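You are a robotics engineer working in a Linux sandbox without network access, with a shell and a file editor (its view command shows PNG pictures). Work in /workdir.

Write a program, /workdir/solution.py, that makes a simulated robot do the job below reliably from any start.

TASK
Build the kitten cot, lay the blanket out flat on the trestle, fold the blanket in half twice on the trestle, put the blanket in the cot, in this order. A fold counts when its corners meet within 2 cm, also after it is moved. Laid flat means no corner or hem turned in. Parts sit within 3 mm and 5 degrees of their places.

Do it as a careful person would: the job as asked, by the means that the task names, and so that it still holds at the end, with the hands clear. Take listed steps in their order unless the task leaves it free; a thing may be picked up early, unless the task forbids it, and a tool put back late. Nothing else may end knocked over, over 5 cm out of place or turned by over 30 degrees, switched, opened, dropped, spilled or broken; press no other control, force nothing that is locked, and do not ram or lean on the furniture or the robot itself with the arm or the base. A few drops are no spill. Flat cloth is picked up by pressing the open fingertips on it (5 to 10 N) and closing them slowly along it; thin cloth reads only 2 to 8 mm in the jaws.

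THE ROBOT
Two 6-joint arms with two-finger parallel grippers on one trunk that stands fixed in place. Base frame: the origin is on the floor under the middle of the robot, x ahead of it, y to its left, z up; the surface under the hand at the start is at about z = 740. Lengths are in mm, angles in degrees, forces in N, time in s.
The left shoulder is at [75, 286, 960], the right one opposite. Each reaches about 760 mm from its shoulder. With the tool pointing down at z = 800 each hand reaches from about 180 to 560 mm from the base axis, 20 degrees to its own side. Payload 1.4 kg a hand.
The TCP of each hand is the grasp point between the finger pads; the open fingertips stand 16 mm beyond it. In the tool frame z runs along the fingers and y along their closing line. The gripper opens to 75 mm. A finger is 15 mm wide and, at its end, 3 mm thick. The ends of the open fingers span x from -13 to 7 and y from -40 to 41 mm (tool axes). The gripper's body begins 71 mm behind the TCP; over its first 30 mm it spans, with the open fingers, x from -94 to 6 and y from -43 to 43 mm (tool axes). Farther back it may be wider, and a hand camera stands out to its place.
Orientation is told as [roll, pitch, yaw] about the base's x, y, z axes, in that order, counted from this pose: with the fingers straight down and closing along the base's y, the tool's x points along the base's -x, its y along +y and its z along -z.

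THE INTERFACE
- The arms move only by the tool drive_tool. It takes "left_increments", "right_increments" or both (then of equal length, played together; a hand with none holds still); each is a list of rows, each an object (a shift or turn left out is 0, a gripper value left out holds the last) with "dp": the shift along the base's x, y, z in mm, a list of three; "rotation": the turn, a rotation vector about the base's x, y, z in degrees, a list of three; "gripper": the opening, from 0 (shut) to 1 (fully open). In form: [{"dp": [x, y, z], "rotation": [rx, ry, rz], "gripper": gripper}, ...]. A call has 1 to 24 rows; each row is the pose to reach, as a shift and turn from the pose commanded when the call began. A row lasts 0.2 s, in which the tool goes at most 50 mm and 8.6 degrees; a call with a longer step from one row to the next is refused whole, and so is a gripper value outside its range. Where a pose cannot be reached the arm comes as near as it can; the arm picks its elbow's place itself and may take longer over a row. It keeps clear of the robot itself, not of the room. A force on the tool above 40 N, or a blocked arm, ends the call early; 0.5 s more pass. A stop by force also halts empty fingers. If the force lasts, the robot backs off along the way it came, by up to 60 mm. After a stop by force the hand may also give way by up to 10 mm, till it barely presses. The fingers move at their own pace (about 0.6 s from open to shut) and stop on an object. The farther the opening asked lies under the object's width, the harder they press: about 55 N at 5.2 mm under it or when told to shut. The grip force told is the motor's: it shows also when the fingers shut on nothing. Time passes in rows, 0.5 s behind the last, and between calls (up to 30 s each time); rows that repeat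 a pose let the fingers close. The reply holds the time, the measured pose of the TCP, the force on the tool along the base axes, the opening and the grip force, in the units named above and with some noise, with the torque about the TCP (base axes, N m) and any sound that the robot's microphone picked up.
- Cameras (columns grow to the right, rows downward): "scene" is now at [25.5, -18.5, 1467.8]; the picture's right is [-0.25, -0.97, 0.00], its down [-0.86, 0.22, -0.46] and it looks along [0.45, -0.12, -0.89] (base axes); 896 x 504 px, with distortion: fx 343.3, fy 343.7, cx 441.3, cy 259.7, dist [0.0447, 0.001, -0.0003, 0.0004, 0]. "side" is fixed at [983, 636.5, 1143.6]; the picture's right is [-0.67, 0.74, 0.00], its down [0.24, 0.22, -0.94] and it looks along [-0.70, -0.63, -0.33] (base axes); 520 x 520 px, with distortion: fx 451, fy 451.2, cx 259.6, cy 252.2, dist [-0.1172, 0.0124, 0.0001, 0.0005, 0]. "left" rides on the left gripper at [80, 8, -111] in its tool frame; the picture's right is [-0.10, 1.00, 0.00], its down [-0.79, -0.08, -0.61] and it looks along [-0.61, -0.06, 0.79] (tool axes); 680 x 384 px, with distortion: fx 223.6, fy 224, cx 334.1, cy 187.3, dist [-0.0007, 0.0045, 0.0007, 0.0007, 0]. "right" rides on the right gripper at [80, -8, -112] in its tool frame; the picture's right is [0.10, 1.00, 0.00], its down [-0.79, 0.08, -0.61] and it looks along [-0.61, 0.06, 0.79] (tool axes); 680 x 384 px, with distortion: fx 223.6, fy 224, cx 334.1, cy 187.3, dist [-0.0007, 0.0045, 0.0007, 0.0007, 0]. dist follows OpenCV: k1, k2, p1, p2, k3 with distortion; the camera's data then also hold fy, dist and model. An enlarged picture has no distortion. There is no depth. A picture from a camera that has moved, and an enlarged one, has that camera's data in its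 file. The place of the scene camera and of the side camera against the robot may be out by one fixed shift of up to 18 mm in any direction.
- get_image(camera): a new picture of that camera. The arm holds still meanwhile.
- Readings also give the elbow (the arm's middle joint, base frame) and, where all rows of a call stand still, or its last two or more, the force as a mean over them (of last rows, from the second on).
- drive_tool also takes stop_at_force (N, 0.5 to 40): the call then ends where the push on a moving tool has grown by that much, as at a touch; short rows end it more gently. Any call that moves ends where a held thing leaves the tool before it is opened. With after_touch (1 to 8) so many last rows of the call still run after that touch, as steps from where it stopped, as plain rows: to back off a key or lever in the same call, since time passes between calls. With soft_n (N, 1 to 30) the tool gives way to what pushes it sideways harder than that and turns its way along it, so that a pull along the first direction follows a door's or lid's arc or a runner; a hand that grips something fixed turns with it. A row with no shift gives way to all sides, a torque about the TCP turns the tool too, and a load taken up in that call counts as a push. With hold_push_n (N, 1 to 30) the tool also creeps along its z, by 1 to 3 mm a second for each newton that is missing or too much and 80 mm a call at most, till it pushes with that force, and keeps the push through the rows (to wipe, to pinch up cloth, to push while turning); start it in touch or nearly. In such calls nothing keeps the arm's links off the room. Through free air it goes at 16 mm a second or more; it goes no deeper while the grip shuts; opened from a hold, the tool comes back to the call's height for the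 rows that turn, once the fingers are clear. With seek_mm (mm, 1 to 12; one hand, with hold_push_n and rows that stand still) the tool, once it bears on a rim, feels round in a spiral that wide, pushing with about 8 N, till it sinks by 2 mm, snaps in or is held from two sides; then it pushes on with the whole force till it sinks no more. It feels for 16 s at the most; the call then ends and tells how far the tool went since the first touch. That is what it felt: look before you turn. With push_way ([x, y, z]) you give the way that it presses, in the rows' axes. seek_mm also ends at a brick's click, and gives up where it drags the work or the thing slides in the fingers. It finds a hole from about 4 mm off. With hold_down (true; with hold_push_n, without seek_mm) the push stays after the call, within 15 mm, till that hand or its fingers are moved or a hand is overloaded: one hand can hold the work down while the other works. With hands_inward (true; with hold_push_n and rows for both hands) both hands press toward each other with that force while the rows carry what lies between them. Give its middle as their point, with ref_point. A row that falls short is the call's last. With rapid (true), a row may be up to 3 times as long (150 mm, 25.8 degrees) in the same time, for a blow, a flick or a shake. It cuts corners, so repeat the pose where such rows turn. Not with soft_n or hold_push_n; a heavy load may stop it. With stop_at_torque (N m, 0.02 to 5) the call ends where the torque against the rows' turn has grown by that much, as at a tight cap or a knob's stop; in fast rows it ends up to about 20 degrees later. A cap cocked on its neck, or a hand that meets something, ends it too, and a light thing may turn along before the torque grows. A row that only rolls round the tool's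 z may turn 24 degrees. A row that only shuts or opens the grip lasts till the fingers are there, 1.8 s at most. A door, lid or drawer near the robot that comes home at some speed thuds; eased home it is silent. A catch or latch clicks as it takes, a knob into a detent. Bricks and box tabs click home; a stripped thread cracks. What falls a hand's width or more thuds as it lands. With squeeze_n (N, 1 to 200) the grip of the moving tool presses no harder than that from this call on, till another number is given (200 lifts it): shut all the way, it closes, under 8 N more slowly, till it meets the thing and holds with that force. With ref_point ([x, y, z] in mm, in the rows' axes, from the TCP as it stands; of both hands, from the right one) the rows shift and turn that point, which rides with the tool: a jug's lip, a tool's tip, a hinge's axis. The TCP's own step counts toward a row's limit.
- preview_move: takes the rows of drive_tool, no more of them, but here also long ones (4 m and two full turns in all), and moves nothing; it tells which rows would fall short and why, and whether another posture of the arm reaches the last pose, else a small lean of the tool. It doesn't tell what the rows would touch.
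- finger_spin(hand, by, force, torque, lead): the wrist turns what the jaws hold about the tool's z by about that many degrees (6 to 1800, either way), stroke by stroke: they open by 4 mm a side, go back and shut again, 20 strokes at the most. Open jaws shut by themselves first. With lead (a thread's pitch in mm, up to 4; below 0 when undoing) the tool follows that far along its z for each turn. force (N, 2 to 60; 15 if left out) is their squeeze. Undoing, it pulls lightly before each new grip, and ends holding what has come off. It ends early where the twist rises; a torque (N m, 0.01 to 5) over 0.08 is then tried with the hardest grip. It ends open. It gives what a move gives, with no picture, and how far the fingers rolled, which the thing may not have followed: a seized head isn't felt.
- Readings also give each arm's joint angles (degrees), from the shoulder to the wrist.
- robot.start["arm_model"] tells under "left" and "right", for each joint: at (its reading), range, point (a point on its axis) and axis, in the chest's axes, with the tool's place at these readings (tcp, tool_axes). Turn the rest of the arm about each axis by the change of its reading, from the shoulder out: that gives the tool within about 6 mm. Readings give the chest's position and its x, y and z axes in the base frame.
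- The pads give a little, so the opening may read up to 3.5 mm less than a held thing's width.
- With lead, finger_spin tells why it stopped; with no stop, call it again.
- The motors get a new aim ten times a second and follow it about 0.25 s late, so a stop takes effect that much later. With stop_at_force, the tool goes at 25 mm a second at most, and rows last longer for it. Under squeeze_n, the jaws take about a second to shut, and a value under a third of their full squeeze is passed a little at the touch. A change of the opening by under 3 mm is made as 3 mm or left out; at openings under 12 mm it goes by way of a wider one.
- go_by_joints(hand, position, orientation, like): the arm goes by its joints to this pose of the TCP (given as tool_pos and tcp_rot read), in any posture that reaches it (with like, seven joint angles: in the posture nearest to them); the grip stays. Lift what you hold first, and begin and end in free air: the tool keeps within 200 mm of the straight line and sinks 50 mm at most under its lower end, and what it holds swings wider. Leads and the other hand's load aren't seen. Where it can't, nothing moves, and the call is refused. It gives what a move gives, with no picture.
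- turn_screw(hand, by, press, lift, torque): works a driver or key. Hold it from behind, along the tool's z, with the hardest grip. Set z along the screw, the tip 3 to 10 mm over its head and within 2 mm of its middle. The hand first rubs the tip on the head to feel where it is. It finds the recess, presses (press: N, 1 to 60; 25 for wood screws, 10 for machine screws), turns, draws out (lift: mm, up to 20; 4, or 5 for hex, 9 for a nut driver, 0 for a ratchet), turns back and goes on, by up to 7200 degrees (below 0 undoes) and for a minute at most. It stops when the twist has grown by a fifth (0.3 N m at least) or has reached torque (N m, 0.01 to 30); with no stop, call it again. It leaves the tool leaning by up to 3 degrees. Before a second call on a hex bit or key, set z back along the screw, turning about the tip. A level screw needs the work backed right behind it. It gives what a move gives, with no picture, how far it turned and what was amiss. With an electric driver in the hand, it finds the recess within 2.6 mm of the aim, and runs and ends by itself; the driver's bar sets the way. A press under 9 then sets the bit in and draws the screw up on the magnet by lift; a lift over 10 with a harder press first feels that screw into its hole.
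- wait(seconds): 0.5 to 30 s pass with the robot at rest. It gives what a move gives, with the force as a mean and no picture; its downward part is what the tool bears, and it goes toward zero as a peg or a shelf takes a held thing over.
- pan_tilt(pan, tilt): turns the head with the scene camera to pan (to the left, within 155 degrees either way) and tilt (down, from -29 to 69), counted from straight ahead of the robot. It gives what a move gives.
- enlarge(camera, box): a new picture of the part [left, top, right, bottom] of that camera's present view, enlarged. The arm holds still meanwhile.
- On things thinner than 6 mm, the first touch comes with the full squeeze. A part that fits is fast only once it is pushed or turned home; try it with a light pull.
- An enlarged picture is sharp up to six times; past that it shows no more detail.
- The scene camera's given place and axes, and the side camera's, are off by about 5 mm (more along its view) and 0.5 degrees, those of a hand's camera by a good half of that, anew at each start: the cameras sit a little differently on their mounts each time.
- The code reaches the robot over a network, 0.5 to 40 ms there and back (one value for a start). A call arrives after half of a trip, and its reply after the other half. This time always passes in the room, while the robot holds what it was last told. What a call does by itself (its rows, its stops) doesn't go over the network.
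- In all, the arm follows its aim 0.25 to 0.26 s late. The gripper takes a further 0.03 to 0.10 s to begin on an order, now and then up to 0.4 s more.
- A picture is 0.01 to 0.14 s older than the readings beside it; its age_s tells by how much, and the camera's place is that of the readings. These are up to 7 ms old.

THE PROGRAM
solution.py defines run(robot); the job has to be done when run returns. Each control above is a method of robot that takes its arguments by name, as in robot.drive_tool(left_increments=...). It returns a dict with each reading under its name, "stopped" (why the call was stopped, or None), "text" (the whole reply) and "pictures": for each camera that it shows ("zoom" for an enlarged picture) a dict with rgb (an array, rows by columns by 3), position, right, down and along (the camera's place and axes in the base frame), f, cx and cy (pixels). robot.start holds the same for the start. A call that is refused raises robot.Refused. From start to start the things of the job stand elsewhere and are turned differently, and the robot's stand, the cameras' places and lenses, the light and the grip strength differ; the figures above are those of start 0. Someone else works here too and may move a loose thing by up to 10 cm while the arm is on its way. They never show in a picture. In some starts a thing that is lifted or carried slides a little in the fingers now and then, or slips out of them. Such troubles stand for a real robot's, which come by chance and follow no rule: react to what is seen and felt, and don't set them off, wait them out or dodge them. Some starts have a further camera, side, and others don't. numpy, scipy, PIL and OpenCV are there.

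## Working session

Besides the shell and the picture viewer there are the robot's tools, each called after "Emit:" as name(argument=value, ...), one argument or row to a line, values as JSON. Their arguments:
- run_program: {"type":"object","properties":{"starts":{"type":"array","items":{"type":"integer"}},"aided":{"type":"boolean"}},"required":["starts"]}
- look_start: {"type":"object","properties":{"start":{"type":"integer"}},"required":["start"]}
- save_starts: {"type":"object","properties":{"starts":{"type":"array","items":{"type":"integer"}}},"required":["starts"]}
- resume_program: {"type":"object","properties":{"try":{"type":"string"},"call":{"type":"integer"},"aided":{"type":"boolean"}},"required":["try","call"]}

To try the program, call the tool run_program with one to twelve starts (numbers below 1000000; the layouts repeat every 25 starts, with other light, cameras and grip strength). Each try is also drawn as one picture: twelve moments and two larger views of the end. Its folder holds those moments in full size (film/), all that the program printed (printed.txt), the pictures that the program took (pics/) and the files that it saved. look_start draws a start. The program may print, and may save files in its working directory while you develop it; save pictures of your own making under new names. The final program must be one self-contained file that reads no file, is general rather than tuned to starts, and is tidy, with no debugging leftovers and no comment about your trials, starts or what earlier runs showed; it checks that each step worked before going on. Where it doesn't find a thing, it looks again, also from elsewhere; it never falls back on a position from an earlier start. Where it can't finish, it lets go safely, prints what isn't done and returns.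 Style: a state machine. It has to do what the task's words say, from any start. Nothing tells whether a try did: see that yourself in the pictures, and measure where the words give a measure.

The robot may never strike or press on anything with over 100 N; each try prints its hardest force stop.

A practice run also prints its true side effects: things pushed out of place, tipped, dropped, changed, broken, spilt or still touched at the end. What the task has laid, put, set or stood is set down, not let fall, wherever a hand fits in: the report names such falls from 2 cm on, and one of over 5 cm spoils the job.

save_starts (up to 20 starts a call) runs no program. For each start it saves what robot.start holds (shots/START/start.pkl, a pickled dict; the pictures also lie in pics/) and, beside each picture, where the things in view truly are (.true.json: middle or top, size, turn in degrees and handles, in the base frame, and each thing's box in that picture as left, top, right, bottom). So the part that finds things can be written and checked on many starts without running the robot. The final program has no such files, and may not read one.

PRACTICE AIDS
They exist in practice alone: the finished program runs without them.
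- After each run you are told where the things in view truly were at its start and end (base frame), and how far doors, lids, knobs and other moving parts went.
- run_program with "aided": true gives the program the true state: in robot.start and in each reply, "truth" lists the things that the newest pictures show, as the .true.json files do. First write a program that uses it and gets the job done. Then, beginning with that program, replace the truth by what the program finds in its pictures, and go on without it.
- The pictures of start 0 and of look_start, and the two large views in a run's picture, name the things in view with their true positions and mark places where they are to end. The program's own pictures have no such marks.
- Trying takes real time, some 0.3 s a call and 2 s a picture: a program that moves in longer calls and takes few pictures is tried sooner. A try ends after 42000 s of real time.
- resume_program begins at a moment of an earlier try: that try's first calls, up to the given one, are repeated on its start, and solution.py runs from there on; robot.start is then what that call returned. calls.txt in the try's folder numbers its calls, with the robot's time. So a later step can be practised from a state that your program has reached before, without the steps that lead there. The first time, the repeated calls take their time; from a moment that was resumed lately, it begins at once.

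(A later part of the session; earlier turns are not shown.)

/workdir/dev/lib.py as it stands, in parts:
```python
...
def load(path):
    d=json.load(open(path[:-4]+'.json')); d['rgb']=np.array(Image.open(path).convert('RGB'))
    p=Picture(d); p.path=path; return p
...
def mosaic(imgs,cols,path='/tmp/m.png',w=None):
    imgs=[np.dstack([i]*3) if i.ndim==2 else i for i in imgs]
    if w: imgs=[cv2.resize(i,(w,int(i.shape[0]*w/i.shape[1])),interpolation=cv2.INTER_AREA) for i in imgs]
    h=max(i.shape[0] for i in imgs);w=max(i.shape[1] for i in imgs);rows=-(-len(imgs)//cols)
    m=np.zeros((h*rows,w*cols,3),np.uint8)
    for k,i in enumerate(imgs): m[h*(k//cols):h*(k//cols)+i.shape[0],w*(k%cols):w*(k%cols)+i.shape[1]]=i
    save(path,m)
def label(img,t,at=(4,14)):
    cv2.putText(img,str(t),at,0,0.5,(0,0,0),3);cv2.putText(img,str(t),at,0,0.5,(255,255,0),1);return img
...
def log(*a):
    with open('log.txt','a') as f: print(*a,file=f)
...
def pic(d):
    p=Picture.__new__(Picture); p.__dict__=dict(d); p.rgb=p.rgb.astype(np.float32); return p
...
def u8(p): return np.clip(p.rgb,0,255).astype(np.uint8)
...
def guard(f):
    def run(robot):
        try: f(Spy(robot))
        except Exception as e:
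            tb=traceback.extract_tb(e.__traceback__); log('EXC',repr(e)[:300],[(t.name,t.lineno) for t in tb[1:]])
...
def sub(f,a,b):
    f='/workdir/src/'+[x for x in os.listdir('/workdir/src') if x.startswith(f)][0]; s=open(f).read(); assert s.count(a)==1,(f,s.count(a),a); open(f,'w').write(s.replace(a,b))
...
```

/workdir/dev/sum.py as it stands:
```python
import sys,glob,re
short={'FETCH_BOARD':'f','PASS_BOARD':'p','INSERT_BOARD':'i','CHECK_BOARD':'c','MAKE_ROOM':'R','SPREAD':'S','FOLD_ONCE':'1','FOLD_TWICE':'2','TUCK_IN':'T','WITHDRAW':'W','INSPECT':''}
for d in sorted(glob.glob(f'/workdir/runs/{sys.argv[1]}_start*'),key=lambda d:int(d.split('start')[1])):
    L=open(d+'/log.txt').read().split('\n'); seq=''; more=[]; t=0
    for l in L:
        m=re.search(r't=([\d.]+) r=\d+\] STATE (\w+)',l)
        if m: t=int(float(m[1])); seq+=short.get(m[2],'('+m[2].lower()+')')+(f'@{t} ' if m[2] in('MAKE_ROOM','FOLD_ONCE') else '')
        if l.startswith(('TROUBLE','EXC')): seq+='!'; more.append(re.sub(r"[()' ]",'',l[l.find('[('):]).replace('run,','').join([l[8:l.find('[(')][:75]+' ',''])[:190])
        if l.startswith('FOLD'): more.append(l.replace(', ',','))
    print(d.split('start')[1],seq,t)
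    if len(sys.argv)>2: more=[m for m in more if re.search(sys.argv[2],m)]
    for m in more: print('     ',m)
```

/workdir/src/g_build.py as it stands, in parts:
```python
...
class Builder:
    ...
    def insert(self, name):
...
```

Emit:
run_program(
  starts=[1,2,5,7,9,10,11,12,13,14,15,16],
  aided=true,
)

```text
start 1: the program ran to its end; ended at 553 s after 382 calls; force stops 0; side effects: none; picture: runs/083_start1/film.png
truly, at the start (base frame, mm): headboard middle [470.0, 336.0, 820.0], turned 25.0 degrees; footboard middle [492.0, 290.0, 781.0], turned 25.0 degrees; blanket middle [458.0, -65.0, 763.0], its own corners [[430.0, 16.0, 743.0], [577.0, 16.0, 752.0], [407.0, -172.0, 749.0], [282.0, -104.0, 743.0]], 25% lying open; trestle top [580.0, -50.0, 740.0], turned -90.0 degrees; cot top [435.0, -470.0, 768.0], turned -90.0 degrees; board rack middle [481.0, 313.0, 753.0], turned 25.0 degrees; kitten cot middle [435.0, -470.0, 782.0], turned -90.0 degrees
truly, at the end (base frame, mm): headboard middle [470.0, 444.0, 820.0], turned 24.0 degrees; footboard middle [491.0, 398.0, 781.0], turned 24.0 degrees; blanket middle [415.0, -480.0, 784.0], its own corners [[511.0, -600.0, 800.0], [501.0, -583.0, 809.0], [496.0, -601.0, 775.0], [501.0, -598.0, 783.0]], 23% lying open; trestle top [580.0, -50.0, 740.0], turned -90.0 degrees; cot top [426.0, -491.0, 768.0], turned -91.0 degrees
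he blanket.
Could not lay the blanket out flat: the fingers got no hold of the blanket.
Could not lay the blanket out flat: the fingers got no hold of the blanket.
Could not lay the blanket out flat: the fingers got no hold of the blanket.
Could not lay the blanket out flat: the fingers got no hold of the blanket.
Could not lay the blanket out flat: the fingers got no hold of the blanket.
Could not lay the blanket out flat: the fingers got no hold of the blanket.
Could not lay the blanket out flat: the fingers got no hold of the blanket.
Could not lay the blanket out flat: the fingers got no hold of the blanket.
Could not lay the blanket out flat: the fingers got no hold of the blanket.
Could not lay the blanket out flat: the fingers got no hold of the blanket.
Could not lay the blanket out flat: the fingers got no hold of the blanket.
Could not lay the blanket out flat: the fingers got no hold of the blanket.
Could not lay the blanket out flat: the fingers got no hold of the blanket.
Could not lay the blanket out flat: the fingers got no hold of the blanket.
Could not lay the blanket out flat: the fingers got no hold of the blanket.
Could not lay the blanket out flat: the fingers got no hold of the blanket.
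Could not lay the blanket out flat: the fingers got no hold of the blanket.
Could not lay the blanket out flat: the fingers got no hold of the blanket.
Could not lay the blanket out flat: the fingers got no hold of the blanket.
Could not lay the blanket out flat: the fingers got no hold of the blanket.
Could not lay the blanket out flat: the fingers got no hold of the blanket.
Could not lay the blanket out flat: the fingers got no hold of the blanket.
Could not lay the blanket out flat: the fingers got no hold of the blanket.
Could not lay the blanket out flat: the fingers got no hold of the blanket.
Could not lay the blanket out flat: the fingers got no hold of the blanket.
Could not lay the blanket out flat: the fingers got no hold of the blanket.
Could not lay the blanket out flat: the fingers got no hold of the blanket.
Could not lay the blanket out flat: the fingers got no hold of the blanket.
Could not lay the blanket out flat: the fingers got no hold of the blanket.
Not done: lay the blanket out flat; fold the blanket in half; fold the blanket in half again; draw the cot up to the blanket; put the blanket in the cot; check that the blanket lies folded in the cot; slide the cot and the rack back; check how the blanket lies; take the hands clear.

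start 2: the program ran to its end; ended at 577 s after 376 calls; force stops 0; side effects: none; picture: runs/083_start2/film.png
truly, at the start (base frame, mm): headboard middle [417.0, 280.0, 820.0], turned 17.0 degrees; footboard middle [431.0, 232.0, 781.0], turned 17.0 degrees; blanket middle [506.0, -104.0, 765.0], its own corners [[486.0, -22.0, 744.0], [596.0, -6.0, 753.0], [450.0, -110.0, 793.0], [344.0, -177.0, 743.0]], 21% lying open; trestle top [630.0, -100.0, 740.0], turned -90.0 degrees; cot top [485.0, -520.0, 768.0], turned -90.0 degrees; board rack middle [424.0, 256.0, 753.0], turned 17.0 degrees
truly, at the end (base frame, mm): headboard middle [421.0, 422.0, 820.0], turned 1.0 degrees; footboard middle [422.0, 372.0, 781.0], turned 1.0 degrees; blanket middle [471.0, -533.0, 782.0], its own corners [[561.0, -661.0, 784.0], [556.0, -645.0, 792.0], [560.0, -658.0, 774.0], [555.0, -666.0, 777.0]], 24% lying open; trestle top [630.0, -100.0, 740.0], turned -90.0 degrees; cot top [482.0, -534.0, 768.0], turned -90.0 degrees
he blanket.
Could not lay the blanket out flat: the fingers got no hold of the blanket.
Could not lay the blanket out flat: the fingers got no hold of the blanket.
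Could not lay the blanket out flat: the fingers got no hold of the blanket.
Could not lay the blanket out flat: the fingers got no hold of the blanket.
Could not lay the blanket out flat: the fingers got no hold of the blanket.
Could not lay the blanket out flat: the fingers got no hold of the blanket.
Could not lay the blanket out flat: the fingers got no hold of the blanket.
Could not lay the blanket out flat: the fingers got no hold of the blanket.
Could not lay the blanket out flat: the fingers got no hold of the blanket.
Could not lay the blanket out flat: the fingers got no hold of the blanket.
Could not lay the blanket out flat: the fingers got no hold of the blanket.
Could not lay the blanket out flat: the fingers got no hold of the blanket.
Could not lay the blanket out flat: the fingers got no hold of the blanket.
Could not lay the blanket out flat: the fingers got no hold of the blanket.
Could not lay the blanket out flat: the fingers got no hold of the blanket.
Could not lay the blanket out flat: the fingers got no hold of the blanket.
Could not lay the blanket out flat: the fingers got no hold of the blanket.
Could not lay the blanket out flat: the fingers got no hold of the blanket.
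Could not lay the blanket out flat: the fingers got no hold of the blanket.
Could not lay the blanket out flat: the fingers got no hold of the blanket.
Could not lay the blanket out flat: the fingers got no hold of the blanket.
Could not lay the blanket out flat: the fingers got no hold of the blanket.
Could not lay the blanket out flat: the fingers got no hold of the blanket.
Could not lay the blanket out flat: the fingers got no hold of the blanket.
Could not lay the blanket out flat: the fingers got no hold of the blanket.
Could not lay the blanket out flat: the fingers got no hold of the blanket.
Could not lay the blanket out flat: the fingers got no hold of the blanket.
Could not lay the blanket out flat: the fingers got no hold of the blanket.
Could not lay the blanket out flat: the fingers got no hold of the blanket.
Not done: lay the blanket out flat; fold the blanket in half; fold the blanket in half again; draw the cot up to the blanket; put the blanket in the cot; check that the blanket lies folded in the cot; slide the cot and the rack back; check how the blanket lies; take the hands clear.

start 5: the program ran to its end; ended at 745 s after 341 calls; force stops 0; side effects: none; picture: runs/083_start5/film.png
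truly, at the start (base frame, mm): headboard middle [437.0, 333.0, 820.0], turned 25.0 degrees; footboard middle [459.0, 287.0, 781.0], turned 25.0 degrees; blanket middle [459.0, 56.0, 764.0], its own corners [[414.0, 122.0, 743.0], [558.0, 147.0, 755.0], [442.0, 23.0, 809.0], [294.0, -7.0, 743.0]], 24% lying open; trestle top [580.0, 50.0, 740.0], turned -90.0 degrees; cot top [435.0, -370.0, 768.0], turned -90.0 degrees; board rack middle [448.0, 310.0, 753.0], turned 25.0 degrees; kitten cot middle [435.0, -370.0, 782.0], turned -90.0 degrees
truly, at the end (base frame, mm): headboard middle [436.0, 458.0, 820.0], turned 25.0 degrees; footboard middle [458.0, 412.0, 781.0], turned 25.0 degrees; blanket middle [393.0, 0.0, 754.0], its own corners [[398.0, 113.0, 743.0], [321.0, 290.0, 752.0], [459.0, 25.0, 759.0], [288.0, -284.0, 764.0]], 33% lying open; trestle top [580.0, 50.0, 740.0], turned -90.0 degrees; cot top [436.0, -474.0, 768.0], turned -90.0 degrees; kitten cot middle [436.0, -474.0, 782.0], turned -90.0 degrees; board rack middle [447.0, 435.0, 753.0], turned 25.0 degrees
Could not fold the blanket in half again: a pose was out of reach.
Could not lay the blanket out flat: a pose was out of reach.
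Could not fold the blanket in half again: a pose was out of reach.
Could not lay the blanket out flat: a pose was out of reach.

start 7: the program ran to its end; ended at 779 s after 357 calls; force stops 0; side effects: none; picture: runs/083_start7/film.png
truly, at the start (base frame, mm): headboard middle [397.0, 224.0, 820.0], turned -14.0 degrees; footboard middle [384.0, 175.0, 781.0], turned -14.0 degrees; blanket middle [460.0, -151.0, 763.0], its own corners [[419.0, -65.0, 760.0], [515.0, -27.0, 756.0], [447.0, -177.0, 804.0], [308.0, -254.0, 743.0]], 24% lying open; trestle top [580.0, -150.0, 740.0], turned -90.0 degrees; cot top [435.0, -570.0, 768.0], turned -90.0 degrees; board rack middle [391.0, 199.0, 753.0], turned -14.0 degrees; kitten cot middle [435.0, -570.0, 782.0], turned -90.0 degrees
truly, at the end (base frame, mm): headboard middle [392.0, 437.0, 820.0], turned -14.0 degrees; footboard middle [380.0, 389.0, 781.0], turned -14.0 degrees; blanket middle [437.0, -16.0, 744.0], its own corners [[651.0, -255.0, 745.0], [262.0, -282.0, 757.0], [334.0, 214.0, 743.0], [581.0, 256.0, 747.0]], 88% lying open; trestle top [580.0, -150.0, 740.0], turned -90.0 degrees; cot top [441.0, -568.0, 768.0], turned -90.0 degrees; board rack middle [386.0, 413.0, 753.0], turned -14.0 degrees; kitten cot middle [441.0, -568.0, 782.0], turned -90.0 degrees
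Could not put the blanket in the cot: the fingers got no good hold of the blanket.
Could not lay the blanket out flat: no corner of the blanket is within reach.
Could not lay the blanket out flat: no long edge of the blanket was found.

start 9: the program ran to its end; ended at 851 s after 408 calls; force stops 0; side effects: none; picture: runs/083_start9/film.png
truly, at the start (base frame, mm): headboard middle [361.0, 245.0, 820.0], turned 12.0 degrees; footboard middle [371.0, 196.0, 781.0], turned 12.0 degrees; blanket middle [426.0, -223.0, 765.0], its own corners [[401.0, -138.0, 743.0], [542.0, -142.0, 745.0], [389.0, -215.0, 781.0], [243.0, -272.0, 744.0]], 22% lying open; trestle top [580.0, -150.0, 740.0], turned -90.0 degrees; cot top [435.0, -570.0, 768.0], turned -90.0 degrees; board rack middle [366.0, 221.0, 753.0], turned 12.0 degrees; kitten cot middle [435.0, -570.0, 782.0], turned -90.0 degrees
truly, at the end (base frame, mm): headboard middle [367.0, 441.0, 820.0], turned 12.0 degrees; footboard middle [377.0, 392.0, 781.0], turned 12.0 degrees; blanket middle [427.0, -547.0, 785.0], its own corners [[519.0, -647.0, 781.0], [512.0, -669.0, 778.0], [511.0, -655.0, 772.0], [503.0, -671.0, 771.0]], 24% lying open; trestle top [580.0, -150.0, 740.0], turned -90.0 degrees; cot top [434.0, -558.0, 768.0], turned -88.0 degrees; kitten cot middle [434.0, -558.0, 782.0], turned -88.0 degrees
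Could not fold the blanket in half again: too little of the blanket's hem is in sight.
Could not lay the blanket out flat: no corner of the blanket is within reach.

start 10: the program ran to its end; ended at 600 s after 387 calls; force stops 0; side effects: none; picture: runs/083_start10/film.png
truly, at the start (base frame, mm): headboard middle [463.0, 463.0, 820.0], turned -6.0 degrees; footboard middle [457.0, 413.0, 781.0], turned -6.0 degrees; blanket middle [383.0, -77.0, 764.0], its own corners [[328.0, -23.0, 744.0], [468.0, 27.0, 755.0], [359.0, -96.0, 789.0], [228.0, -168.0, 743.0]], 23% lying open; trestle top [530.0, 0.0, 740.0], turned -90.0 degrees; cot top [385.0, -420.0, 768.0], turned -90.0 degrees; board rack middle [460.0, 438.0, 753.0], turned -6.0 degrees; kitten cot middle [385.0, -420.0, 782.0], turned -90.0 degrees
truly, at the end (base frame, mm): headboard middle [463.0, 463.0, 820.0], turned -6.0 degrees; footboard middle [457.0, 413.0, 781.0], turned -6.0 degrees; blanket middle [370.0, -498.0, 783.0], its own corners [[462.0, -624.0, 791.0], [461.0, -601.0, 806.0], [449.0, -617.0, 771.0], [457.0, -615.0, 785.0]], 24% lying open; trestle top [530.0, 0.0, 740.0], turned -90.0 degrees; cot top [381.0, -504.0, 768.0], turned -90.0 degrees
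he blanket.
Could not lay the blanket out flat: the fingers got no hold of the blanket.
Could not lay the blanket out flat: the fingers got no hold of the blanket.
Could not lay the blanket out flat: the fingers got no hold of the blanket.
Could not lay the blanket out flat: the fingers got no hold of the blanket.
Could not lay the blanket out flat: the fingers got no hold of the blanket.
Could not lay the blanket out flat: the fingers got no hold of the blanket.
Could not lay the blanket out flat: the fingers got no hold of the blanket.
Could not lay the blanket out flat: the fingers got no hold of the blanket.
Could not lay the blanket out flat: the fingers got no hold of the blanket.
Could not lay the blanket out flat: the fingers got no hold of the blanket.
Could not lay the blanket out flat: the fingers got no hold of the blanket.
Could not lay the blanket out flat: the fingers got no hold of the blanket.
Could not lay the blanket out flat: the fingers got no hold of the blanket.
Could not lay the blanket out flat: the fingers got no hold of the blanket.
Could not lay the blanket out flat: the fingers got no hold of the blanket.
Could not lay the blanket out flat: the fingers got no hold of the blanket.
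Could not lay the blanket out flat: the fingers got no hold of the blanket.
Could not lay the blanket out flat: the fingers got no hold of the blanket.
Could not lay the blanket out flat: the fingers got no hold of the blanket.
Could not lay the blanket out flat: the fingers got no hold of the blanket.
Could not lay the blanket out flat: the fingers got no hold of the blanket.
Could not lay the blanket out flat: the fingers got no hold of the blanket.
Could not lay the blanket out flat: the fingers got no hold of the blanket.
Could not lay the blanket out flat: the fingers got no hold of the blanket.
Could not lay the blanket out flat: the fingers got no hold of the blanket.
Could not lay the blanket out flat: the fingers got no hold of the blanket.
Could not lay the blanket out flat: the fingers got no hold of the blanket.
Could not lay the blanket out flat: the fingers got no hold of the blanket.
Could not lay the blanket out flat: the fingers got no hold of the blanket.
Not done: lay the blanket out flat; fold the blanket in half; fold the blanket in half again; draw the cot up to the blanket; put the blanket in the cot; check that the blanket lies folded in the cot; slide the cot and the rack back; check how the blanket lies; take the hands clear.

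start 11: the program ran to its end; ended at 838 s after 411 calls; force stops 0; side effects: none; picture: runs/083_start11/film.png
truly, at the start (base frame, mm): headboard middle [535.0, 256.0, 820.0], turned 7.0 degrees; footboard middle [541.0, 207.0, 781.0], turned 7.0 degrees; blanket middle [450.0, -88.0, 767.0], its own corners [[430.0, -6.0, 743.0], [568.0, -9.0, 749.0], [424.0, -54.0, 805.0], [267.0, -115.0, 743.0]], 20% lying open; trestle top [630.0, -100.0, 740.0], turned -90.0 degrees; cot top [485.0, -520.0, 768.0], turned -90.0 degrees; board rack middle [538.0, 232.0, 753.0], turned 7.0 degrees
truly, at the end (base frame, mm): headboard middle [540.0, 426.0, 820.0], turned 6.0 degrees; footboard middle [546.0, 376.0, 781.0], turned 6.0 degrees; blanket middle [398.0, 39.0, 755.0], its own corners [[506.0, -65.0, 743.0], [521.0, -65.0, 751.0], [513.0, -64.0, 773.0], [399.0, 107.0, 774.0]], 24% lying open; trestle top [630.0, -100.0, 740.0], turned -90.0 degrees; cot top [478.0, -512.0, 768.0], turned -90.0 degrees; kitten cot middle [478.0, -512.0, 782.0], turned -90.0 degrees; board rack middle [543.0, 401.0, 753.0], turned 6.0 degrees; cot leaflet middle [847.0, -54.0, 873.0], turned -76.0 degrees
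Could not put the blanket in the cot: the fingers got no good hold of the blanket.
Could not put the blanket in the cot: the fingers got no good hold of the blanket.

start 12: the program ran to its end; ended at 753 s after 356 calls; force stops 0; side effects: none; picture: runs/083_start12/film.png
truly, at the start (base frame, mm): headboard middle [432.0, 232.0, 820.0], turned 12.0 degrees; footboard middle [443.0, 183.0, 781.0], turned 12.0 degrees; blanket middle [467.0, -175.0, 764.0], its own corners [[423.0, -102.0, 755.0], [554.0, -69.0, 751.0], [430.0, -196.0, 776.0], [301.0, -252.0, 743.0]], 22% lying open; trestle top [630.0, -100.0, 740.0], turned -90.0 degrees; cot top [485.0, -520.0, 768.0], turned -90.0 degrees; board rack middle [437.0, 207.0, 753.0], turned 12.0 degrees; kitten cot middle [485.0, -520.0, 782.0], turned -90.0 degrees
truly, at the end (base frame, mm): headboard middle [431.0, 427.0, 820.0], turned 12.0 degrees; footboard middle [442.0, 378.0, 781.0], turned 12.0 degrees; blanket middle [441.0, -43.0, 744.0], its own corners [[567.0, -318.0, 743.0], [305.0, -281.0, 752.0], [275.0, 208.0, 751.0], [667.0, 189.0, 744.0]], 89% lying open; trestle top [630.0, -100.0, 740.0], turned -90.0 degrees; cot top [493.0, -514.0, 768.0], turned -92.0 degrees; kitten cot middle [493.0, -514.0, 782.0], turned -92.0 degrees; board rack middle [437.0, 402.0, 753.0], turned 12.0 degrees
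Could not put the blanket in the cot: the fingers got no good hold of the blanket.

start 13: the program ran to its end; ended at 723 s after 348 calls; force stops 0; side effects: none; picture: runs/083_start13/film.png
truly, at the start (base frame, mm): headboard middle [379.0, 435.0, 820.0], turned 20.0 degrees; footboard middle [396.0, 388.0, 781.0], turned 20.0 degrees; blanket middle [426.0, 14.0, 764.0], its own corners [[366.0, 67.0, 743.0], [500.0, 126.0, 754.0], [414.0, -8.0, 799.0], [269.0, -83.0, 743.0]], 23% lying open; trestle top [580.0, 50.0, 740.0], turned -90.0 degrees; cot top [435.0, -370.0, 768.0], turned -90.0 degrees; board rack middle [387.0, 411.0, 753.0], turned 20.0 degrees; kitten cot middle [435.0, -370.0, 782.0], turned -90.0 degrees
truly, at the end (base frame, mm): headboard middle [379.0, 435.0, 820.0], turned 20.0 degrees; footboard middle [396.0, 388.0, 781.0], turned 20.0 degrees; blanket middle [447.0, 2.0, 744.0], its own corners [[610.0, 272.0, 743.0], [328.0, 245.0, 749.0], [356.0, -260.0, 760.0], [653.0, -240.0, 748.0]], 87% lying open; trestle top [580.0, 50.0, 740.0], turned -90.0 degrees; cot top [445.0, -470.0, 768.0], turned -91.0 degrees; board rack middle [387.0, 411.0, 753.0], turned 20.0 degrees; kitten cot middle [445.0, -470.0, 782.0], turned -91.0 degrees
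Could not lay the blanket out flat: a pose was out of reach.
Could not put the blanket in the cot: the fingers got no good hold of the blanket.
Could not fold the blanket in half again: too little of the blanket's hem is in sight.

start 14: the program ran to its end; ended at 795 s after 367 calls; force stops 0; side effects: none; picture: runs/083_start14/film.png
truly, at the start (base frame, mm): headboard middle [433.0, 381.0, 820.0], turned 6.0 degrees; footboard middle [438.0, 331.0, 781.0], turned 6.0 degrees; blanket middle [411.0, -113.0, 765.0], its own corners [[376.0, -31.0, 760.0], [502.0, -15.0, 758.0], [389.0, -144.0, 819.0], [246.0, -182.0, 743.0]], 23% lying open; trestle top [580.0, -50.0, 740.0], turned -90.0 degrees; cot top [435.0, -470.0, 768.0], turned -90.0 degrees; board rack middle [435.0, 356.0, 753.0], turned 6.0 degrees; kitten cot middle [435.0, -470.0, 782.0], turned -90.0 degrees
truly, at the end (base frame, mm): headboard middle [433.0, 381.0, 820.0], turned 6.0 degrees; footboard middle [438.0, 331.0, 781.0], turned 6.0 degrees; blanket middle [456.0, 185.0, 757.0], its own corners [[536.0, 50.0, 743.0], [297.0, 123.0, 758.0], [472.0, 236.0, 751.0], [541.0, 204.0, 743.0]], 27% lying open; trestle top [580.0, -50.0, 740.0], turned -90.0 degrees; cot top [429.0, -499.0, 768.0], turned -91.0 degrees; cot leaflet middle [755.0, 55.0, 873.0], turned -82.0 degrees; board rack middle [435.0, 356.0, 753.0], turned 6.0 degrees; kitten cot middle [429.0, -499.0, 782.0], turned -91.0 degrees
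Could not put the blanket in the cot: the fingers got no good hold of the blanket.
Could not lay the blanket out flat: no long edge of the blanket was found.

start 15: the program ran to its end; ended at 681 s after 411 calls; force stops 0; side effects: none; picture: runs/083_start15/film.png
truly, at the start (base frame, mm): headboard middle [535.0, 315.0, 820.0], turned -15.0 degrees; footboard middle [522.0, 266.0, 781.0], turned -15.0 degrees; blanket middle [447.0, -144.0, 764.0], its own corners [[411.0, -68.0, 752.0], [541.0, -49.0, 754.0], [413.0, -164.0, 788.0], [279.0, -216.0, 743.0]], 22% lying open; trestle top [630.0, -100.0, 740.0], turned -90.0 degrees; cot top [485.0, -520.0, 768.0], turned -90.0 degrees; board rack middle [529.0, 290.0, 753.0], turned -15.0 degrees; kitten cot middle [485.0, -520.0, 782.0], turned -90.0 degrees
truly, at the end (base frame, mm): headboard middle [545.0, 413.0, 820.0], turned -1.0 degrees; footboard middle [544.0, 364.0, 781.0], turned -1.0 degrees; blanket middle [472.0, -507.0, 786.0], its own corners [[574.0, -617.0, 810.0], [568.0, -596.0, 817.0], [564.0, -624.0, 773.0], [552.0, -629.0, 788.0]], 23% lying open; trestle top [630.0, -100.0, 740.0], turned -90.0 degrees; cot top [483.0, -518.0, 768.0], turned -91.0 degrees; kitten cot middle [483.0, -518.0, 782.0], turned -91.0 degrees
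Could not lay the blanket out flat: the fingers got no hold of the blanket.
Could not lay the blanket out flat: the fingers got no hold of the blanket.
Could not lay the blanket out flat: the fingers got no hold of the blanket.
Could not lay the blanket out flat: the fingers got no hold of the blanket.
Could not lay the blanket out flat: the fingers got no hold of the blanket.
Could not lay the blanket out flat: the fingers got no hold of the blanket.
Could not lay the blanket out flat: the fingers got no hold of the blanket.
Could not lay the blanket out flat: the fingers got no hold of the blanket.
Could not lay the blanket out flat: the fingers got no hold of the blanket.
Could not lay the blanket out flat: the fingers got no hold of the blanket.
Could not lay the blanket out flat: the fingers got no hold of the blanket.
Could not lay the blanket out flat: the fingers got no hold of the blanket.
Could not lay the blanket out flat: the fingers got no hold of the blanket.
Could not lay the blanket out flat: the fingers got no hold of the blanket.
Could not lay the blanket out flat: the fingers got no hold of the blanket.
Could not lay the blanket out flat: the fingers got no hold of the blanket.
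Could not lay the blanket out flat: the fingers got no hold of the blanket.
Could not lay the blanket out flat: the fingers got no hold of the blanket.
Could not lay the blanket out flat: the fingers got no hold of the blanket.
Could not lay the blanket out flat: the fingers got no hold of the blanket.
Could not lay the blanket out flat: the fingers got no hold of the blanket.
Could not lay the blanket out flat: the fingers got no hold of the blanket.
Could not lay the blanket out flat: the fingers got no hold of the blanket.
Could not lay the blanket out flat: the fingers got no hold of the blanket.
Could not lay the blanket out flat: the fingers got no hold of the blanket.
Could not lay the blanket out flat: the fingers got no hold of the blanket.
Could not lay the blanket out flat: the fingers got no hold of the blanket.
Could not lay the blanket out flat: the fingers got no hold of the blanket.

start 16: the program ran to its end; ended at 686 s after 393 calls; force stops 0; side effects: none; picture: runs/083_start16/film.png
truly, at the start (base frame, mm): headboard middle [420.0, 360.0, 820.0], turned -15.0 degrees; footboard middle [408.0, 312.0, 781.0], turned -15.0 degrees; blanket middle [416.0, 75.0, 765.0], its own corners [[394.0, 155.0, 743.0], [506.0, 173.0, 753.0], [376.0, 68.0, 774.0], [251.0, 5.0, 743.0]], 22% lying open; trestle top [580.0, 50.0, 740.0], turned -90.0 degrees; cot top [435.0, -370.0, 768.0], turned -90.0 degrees; board rack middle [414.0, 336.0, 753.0], turned -15.0 degrees; kitten cot middle [435.0, -370.0, 782.0], turned -90.0 degrees
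truly, at the end (base frame, mm): headboard middle [421.0, 438.0, 820.0], turned -14.0 degrees; footboard middle [409.0, 390.0, 781.0], turned -14.0 degrees; blanket middle [434.0, -453.0, 788.0], its own corners [[518.0, -578.0, 789.0], [497.0, -598.0, 775.0], [494.0, -594.0, 771.0], [419.0, -357.0, 771.0]], 20% lying open; trestle top [580.0, 50.0, 740.0], turned -90.0 degrees; cot top [445.0, -472.0, 768.0], turned -90.0 degrees; kitten cot middle [445.0, -472.0, 782.0], turned -90.0 degrees; cot leaflet middle [792.0, 23.0, 873.0], turned -89.0 degrees
Could not lay the blanket out flat: the fingers got no hold of the blanket.
Could not lay the blanket out flat: the fingers got no hold of the blanket.
Could not lay the blanket out flat: the fingers got no hold of the blanket.
Could not lay the blanket out flat: the fingers got no hold of the blanket.
Could not lay the blanket out flat: the fingers got no hold of the blanket.
Could not lay the blanket out flat: the fingers got no hold of the blanket.
Could not lay the blanket out flat: the fingers got no hold of the blanket.
Could not lay the blanket out flat: the fingers got no hold of the blanket.
Could not lay the blanket out flat: the fingers got no hold of the blanket.
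Could not lay the blanket out flat: the fingers got no hold of the blanket.
Could not lay the blanket out flat: the fingers got no hold of the blanket.
Could not lay the blanket out flat: the fingers got no hold of the blanket.
Could not lay the blanket out flat: the fingers got no hold of the blanket.
Could not lay the blanket out flat: the fingers got no hold of the blanket.
Could not lay the blanket out flat: the fingers got no hold of the blanket.
Could not lay the blanket out flat: the fingers got no hold of the blanket.
Could not lay the blanket out flat: the fingers got no hold of the blanket.
Could not lay the blanket out flat: the fingers got no hold of the blanket.
Could not lay the blanket out flat: the fingers got no hold of the blanket.
Could not lay the blanket out flat: the fingers got no hold of the blanket.
Could not lay the blanket out flat: the fingers got no hold of the blanket.
Could not lay the blanket out flat: the fingers got no hold of the blanket.
Could not lay the blanket out flat: the fingers got no hold of the blanket.
Could not lay the blanket out flat: the fingers got no hold of the blanket.
Could not lay the blanket out flat: the fingers got no hold of the blanket.
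Could not lay the blanket out flat: the fingers got no hold of the blanket.
Could not lay the blanket out flat: the fingers got no hold of the blanket.
Could not lay the blanket out flat: the fingers got no hold of the blanket.
Could not lay the blanket out flat: the fingers got no hold of the blanket.
Could not lay the blanket out flat: the fingers got no hold of the blanket.
Could not lay the blanket out flat: the fingers got no hold of the blanket.
Could not lay the blanket out flat: the fingers got no hold of the blanket.
```

```bash
cd /workdir && sed -i 's/^        try: f(Spy(robot))/        globals()["print"]=log\n        try: f(Spy(robot))/' dev/lib.py && python3 - <<'EOF'
s=open('/workdir/dev/sum.py').read()
s=s.replace("'INSPECT':''}","'INSPECT':'','DRAW_COT_NEAR':'D','CHECK_BED':'B','TIDY_UP':'U'}").replace("    print(d.split('start')[1],seq,t)","    print(d.split('start')[1],re.sub('(S!){4,}','S!*',seq),t); more=[m for i,m in enumerate(more) if m not in more[max(i-1,0):i] and 'halt' not in m]").replace("print('     ',m)","print(' ',m)")
open('/workdir/dev/sum.py','w').write(s)
EOF
python3 dev/sum.py 083 | cut -c1-150
```

```text
1 R@4 SS1@185 2DTBUR@329 S!* 548
  FOLD0 [391 516 394 513] [2 3 2 4] [14  3  3  3] 1.0
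  FOLDV {'crease': 0,'low': 18,'wide': 45}
  FOLD1 [199 527 192 522] A [17,13,13] B [8,-1,15]
  FOLD2 [209 269 206 253] [7,0,9] [9,8,15] [-11,-11,22] max 27
  FOLDCOT [209 227 225 250] [-4,4,47] [-2,14,63] [-19,2,72] max 21
  the fingers got no hold of the blanket  [spread,160,spread,368,take_by_the_tail,307,take_anywhere,297]
2 R@5 SS1@149 2DTBUR@324 S!* 573
  FOLD0 [395 517 381 513] [9 1 2 7] [19  3  3  3] 0.98
  FOLDV {'crease': 0,'low': 32,'wide': 70}
  FOLD1 [194 531 194 522] A [19,7,8] B [8,0,8]
  FOLD2 [199 270 208 256] [5,-3,8] [7,-2,16] [-12,-17,24] max 24
  FOLDCOT [194 264 201 266] [8,-4,38] [3,1,44] [-13,-4,53] max 21
  the fingers got no hold of the blanket  [spread,160,spread,368,take_by_the_tail,307,take_anywhere,297]
5 R@5 S1@149 2!S!SS1@445 2!S!! 743
  FOLD0 [393 516 399 511] [ 4  1  4 11] [ 3  4  7 17] 0.98
  FOLDV {'crease': 4,'low': 32,'wide': 70}
  FOLD1 [193 527 198 515] A [16,6,11] B [11,14,17]
  a pose was out of reach  [fold_twice,169,fold_twice,206,fold,191,lower,210,move,159,play,119,_send,144]
  a pose was out of reach  [spread,160,spread,368,lay_out,353,stretch,182,carry,167,move,159,play,119,_send,144]
  FOLD0 [395 520 387 512] [6 1 6 7] [14  3  3  3] 0.99
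  FOLDV {'crease': 0,'low': 32,'wide': 70}
  FOLD1 [197 521 197 523] A [10,-5,13] B [1,-13,12]
  a pose was out of reach  [fold_twice,169,fold_twice,206,fold,191,lower,210,move,159,play,119,_send,144]
  a pose was out of reach  [spread,160,spread,368,lay_out,360,trade,345,let_go,227,move,159,play,119,_send,144]
7 R@4 SS1@164 2DT!R@299 S!S!S! 776
  FOLD0 [389 516 387 511] [16  0  0  3] [18  3  7  3] 0.99
  FOLDV {'crease': 0,'low': 18,'wide': 45}
  FOLD1 [193 526 200 521] A [21,-8,27] B [-2,-2,9]
  FOLD2 [199 278 214 249] [0,-3,9] [9,1,11] [-9,-16,29] max 24
  the fingers got no good hold of the blanket  [tuck_in,186,tuck_in,211,take,133]
  no corner of the blanket is within reach  [spread,160,spread,368,lay_out,360,trade,342]
  no long edge of the blanket was found  [spread,160,spread,368,lay_out,361]
9 R@5 SS1@235 2!S!SS1@644 2DTBUR@814 ! 850
  FOLD0 [387 515 384 511] [5 0 9 8] [3 8 3 9] 0.98
  FOLDV {'crease': 4,'low': 18,'wide': 45}
  FOLD1 [197 530 197 520] A [19,-3,16] B [6,-7,15]
  too little of the blanket's hem is in sight  [fold_twice,169,fold_twice,206,fold,190,aim,115]
  no corner of the blanket is within reach  [spread,160,spread,368,lay_out,360,trade,342]
  FOLD0 [395 514 382 513] [ 4  0  9 11] [ 3  3  3 14] 1.0
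  FOLDV {'crease': 0,'low': 32,'wide': 70}
  FOLD1 [196 524 198 520] A [12,-2,9] B [5,-4,16]
  FOLD2 [212 258 212 250] [1,-3,13] [13,-1,27] [-8,-1,25] max 21
  FOLDCOT [171 245 222 249] [-15,7,36] [-1,10,45] [-24,16,47] max 28
10 R@4 S1@195 2DTBUR@341 S!* 593
  FOLD0 [378 514 395 515] [12  1  2  3] [19  3  4  3] 0.99
  FOLDV {'crease': 0,'low': 32,'wide': 70}
  FOLD1 [185 524 198 517] A [21,-3,15] B [5,9,10]
  FOLD2 [191 276 210 254] [5,7,9] [6,8,14] [-11,-7,30] max 22
  FOLDCOT [204 244 194 251] [-2,9,47] [7,13,53] [-16,13,68] max 23
  the fingers got no hold of the blanket  [spread,160,spread,368,take_by_the_tail,307,take_anywhere,297]
11 R@4 SS1@198 2DT!R@329 SSSS1@685 2DT!R@808 ! 837
  FOLD0 [394 518 397 521] [12  5  2  6] [17 10  4 15] 1.0
  FOLDV {'crease': 0,'low': 18,'wide': 45}
  FOLD1 [195 523 198 522] A [15,-4,9] B [7,-7,14]
  FOLD2 [206 269 204 253] [6,-6,11] [10,0,17] [-10,-2,25] max 20
  the fingers got no good hold of the blanket  [tuck_in,186,tuck_in,211,take,133]
  FOLD0 [395 514 393 514] [8 4 3 6] [7 3 3 9] 1.0
  FOLDV {'crease': 4,'low': 32,'wide': 70}
  FOLD1 [195 528 194 524] A [20,9,8] B [9,12,7]
  FOLD2 [194 283 211 247] [6,11,6] [-1,8,18] [-196,-90,35] max 226
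  the fingers got no good hold of the blanket  [tuck_in,186,tuck_in,211,take,133]
12 R@4 SSSSS1@416 2DT!R@549 S! 750
  FOLD0 [386 519 397 517] [10  0  2  3] [13  3  3 14] 0.99
  FOLDV {'crease': 4,'low': 18,'wide': 45}
  FOLD1 [196 535 198 517] A [24,1,9] B [13,-10,4]
  FOLD2 [198 273 213 250] [8,-10,8] [8,-4,16] [-13,-15,22] max 23
  the fingers got no good hold of the blanket  [tuck_in,186,tuck_in,211,take,133]
13 R@5 S!SS1@186 2DT!R@326 SS1@540 2!S! 720
  a pose was out of reach  [spread,160,spread,368,lay_out,360,trade,345,let_go,227,move,159,play,119,_send,144]
  FOLD0 [393 515 392 513] [14  1  1  2] [17  3  3  6] 1.0
  FOLDV {'crease': 0,'low': 32,'wide': 70}
  FOLD1 [205 533 198 515] A [21,-6,10] B [10,-2,6]
  FOLD2 [213 262 206 264] [9,-2,6] [0,-2,19] [-5,-3,32] max 14
  the fingers got no good hold of the blanket  [tuck_in,186,tuck_in,211,take,133]
  FOLD0 [393 517 387 510] [12  2  1  4] [ 6  3  3 18] 0.99
  FOLDV {'crease': 0,'low': 32,'wide': 70}
  FOLD1 [194 529 198 522] A [16,-4,9] B [12,-20,8]
  too little of the blanket's hem is in sight  [fold_twice,169,fold_twice,206,fold,190,aim,115]
14 R@4 SSS1@355 2DT!R@482 S!! 792
  FOLD0 [385 520 389 513] [ 5  3 24  3] [4 3 3 6] 0.98
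  FOLDV {'crease': 0,'low': 32,'wide': 70}
  FOLD1 [196 534 198 514] A [25,-2,9] B [17,-6,5]
  FOLD2 [197 273 209 257] [13,-7,8] [-2,1,19] [1,-18,26] max 19
  the fingers got no good hold of the blanket  [tuck_in,186,tuck_in,211,take,133]
  no long edge of the blanket was found  [spread,160,spread,368,lay_out,361]
15 R@4 S!SSSS1@366 2DTBUR@512 S!*! 681
  the fingers got no hold of the blanket  [spread,160,spread,368,lay_out,360,trade,346,grab,264]
  FOLD0 [393 513 391 515] [15  4  1  1] [20  3  3  3] 1.0
  FOLDV {'crease': 4,'low': 18,'wide': 45}
  FOLD1 [197 526 193 522] A [17,-4,22] B [-1,0,9]
  FOLD2 [200 270 204 251] [0,0,9] [-6,-1,22] [-25,-17,26] max 29
  FOLDCOT [236 261 199 257] [2,-12,49] [-7,10,71] [-28,7,78] max 36
  the fingers got no hold of the blanket  [spread,160,spread,368,take_by_the_tail,307,take_anywhere,297]
16 R@5 SSS1@284 2DTBR@427 S!*! 686
  FOLD0 [393 513 393 514] [5 1 1 6] [ 9  3  3 13] 0.99
  FOLDV {'crease': 4,'low': 32,'wide': 70}
  FOLD1 [199 518 191 522] A [9,4,9] B [4,0,14]
  FOLD2 [210 269 211 256] [3,1,11] [5,3,19] [-15,-6,23] max 21
  FOLDCOT [186 246 241 205] [225,112,31] [229,115,35] [207,132,50] max 255
  the fingers got no hold of the blanket  [spread,160,spread,368,take_by_the_tail,307,take_anywhere,297]
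```

```bash
cd /workdir && cat > dev/st.py <<'EOF'
import sys,glob,re
for d in sorted(glob.glob(f'/workdir/runs/{sys.argv[1]}_start*'),key=lambda d:int(d.split('start')[1])):
    T=open(d+'/log.txt').read()
    for m in re.finditer(r'STATE '+sys.argv[2]+r'.*?(\nFOLD[12C].*?\n|TROUBLE)',T,re.S):
        b=m[0]
        if 'stage' not in b or 'TROUBLE' in b: continue
        g=lambda p:' '.join(re.findall(p,b))
        print(d.split('start')[1],re.sub(r", | +",lambda m:',' if m[0]==', ' else ' ',' | '.join([g(r'CORNER (\[\[.*?\]\])'),g(r'flap \w+ ([\d]+)'),g(r'hem \[(\w+)'),g(r'eased (.*)'),g(r'tip (\[[^\]]*\]) off'),g(r'FOLD[12] \[.*?\] (.*)')])))
EOF
python3 dev/st.py 083 FOLD_ONCE; python3 - <<'EOF'
import sys; sys.path.insert(0,'/workdir/dev')
from lib import *
ims=[]
for s in (2,12,13,14):
    for f in sorted(glob.glob(f'runs/083_start{s}/z*.pkl'))[:2]:
        tag,ps,R,C=pickle.load(open(f,'rb'))
        for q in ps[1:][::-1]:
            p=pic(q); im=u8(p); off=0
            ims.append(label(cv2.resize(im,(400,330),interpolation=cv2.INTER_AREA),f'{s} {tag}'))
mosaic(ims,3)
EOF
```

```text
1 [[7,-18,15]] [[-10,-21,13]] | 23 22 | None None | [ 0.1 3.5 -0. ] | [-24,-21,18] [-23,21,16] | A [17,13,13] B [8,-1,15]
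2 [[0,-1,14]] [[4,0,24]] | 20 23 | None None | [0. 0. 0.] | [-20,-19,18] [-22,20,17] | A [19,7,8] B [8,0,8]
5 [[-2,0,17]] [[0,-11,-1]] | 24 21 | None None | [ 0.1 5. -0. ] | [-23,-22,19] [-24,23,17] | A [16,6,11] B [11,14,17]
5 [[-1,-3,-1]] [[2,-6,16]] | 19 20 | None None | [0. 0. 0.] | [-17,-18,19] [-20,20,17] | A [10,-5,13] B [1,-13,12]
7 [[5,1,1]] [[2,5,20]] | 24 25 | None None | [0.2 7.2 0. ] | [-24,-22,15] [-25,24,17] | A [21,-8,27] B [-2,-2,9]
9 [[11,-7,9]] [[0,-10,0]] | 25 21 | None None | [-0.1 1.8 -0. ] | [-25,-21,18] [-24,21,18] | A [19,-3,16] B [6,-7,15]
9 [[12,-4,17]] [[-1,-8,0]] | 23 25 | None None | [0. 0. 0.] | [-20,-16,17] [-25,20,16] | A [12,-2,9] B [5,-4,16]
10 [[2,0,-1]] [[4,-6,18]] | 27 18 | None None | [-0. 5.1 -0. ] | [-27,-22,17] [-20,24,17] | A [21,-3,15] B [5,9,10]
11 [[6,0,15]] [[-2,-9,19]] | 24 22 | None None | [ 0.1 4.4 -0. ] | [-24,-21,19] [-22,21,17] | A [15,-4,9] B [7,-7,14]
11 [[7,-5,13]] [[-4,-10,5]] | 24 22 | None None | [ 0. 1.9 -0. ] | [-25,-20,18] [-24,22,18] | A [20,9,8] B [9,12,7]
12 [[11,-5,9]] [[-2,-14,19]] | 25 20 | None None | [-0.1 1.5 0. ] | [-24,-22,17] [-21,19,16] | A [24,1,9] B [13,-10,4]
13 [[10,-1,12]] [[-12,-19,13]] | 22 25 | None None | [ 0.3 15.4 0. ] | [-23,-28,18] [-28,29,17] | A [21,-6,10] B [10,-2,6]
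13 [[10,0,14]] [[-17,-19,18]] | 20 19 | None None | [ 0.2 5.8 -0. ] | [-23,-22,15] [-21,22,15] | A [16,-4,9] B [12,-20,8]
14 [[5,6,10]] [[-5,-19,18]] | 22 18 | None None | [ 0.2 14.6 -0.1] | [-21,-27,17] [-19,29,18] | A [25,-2,9] B [17,-6,5]
15 [[8,1,-1]] [[1,-4,27]] | 26 22 | None None | [ 0.2 11. -0.1] | [-25,-25,16] [-21,26,17] | A [17,-4,22] B [-1,0,9]
16 [[7,1,12]] [[-3,-22,14]] | 22 24 | None None | [-0.1 0.6 0. ] | [-21,-20,17] [-26,20,16] | A [9,4,9] B [4,0,14]
```

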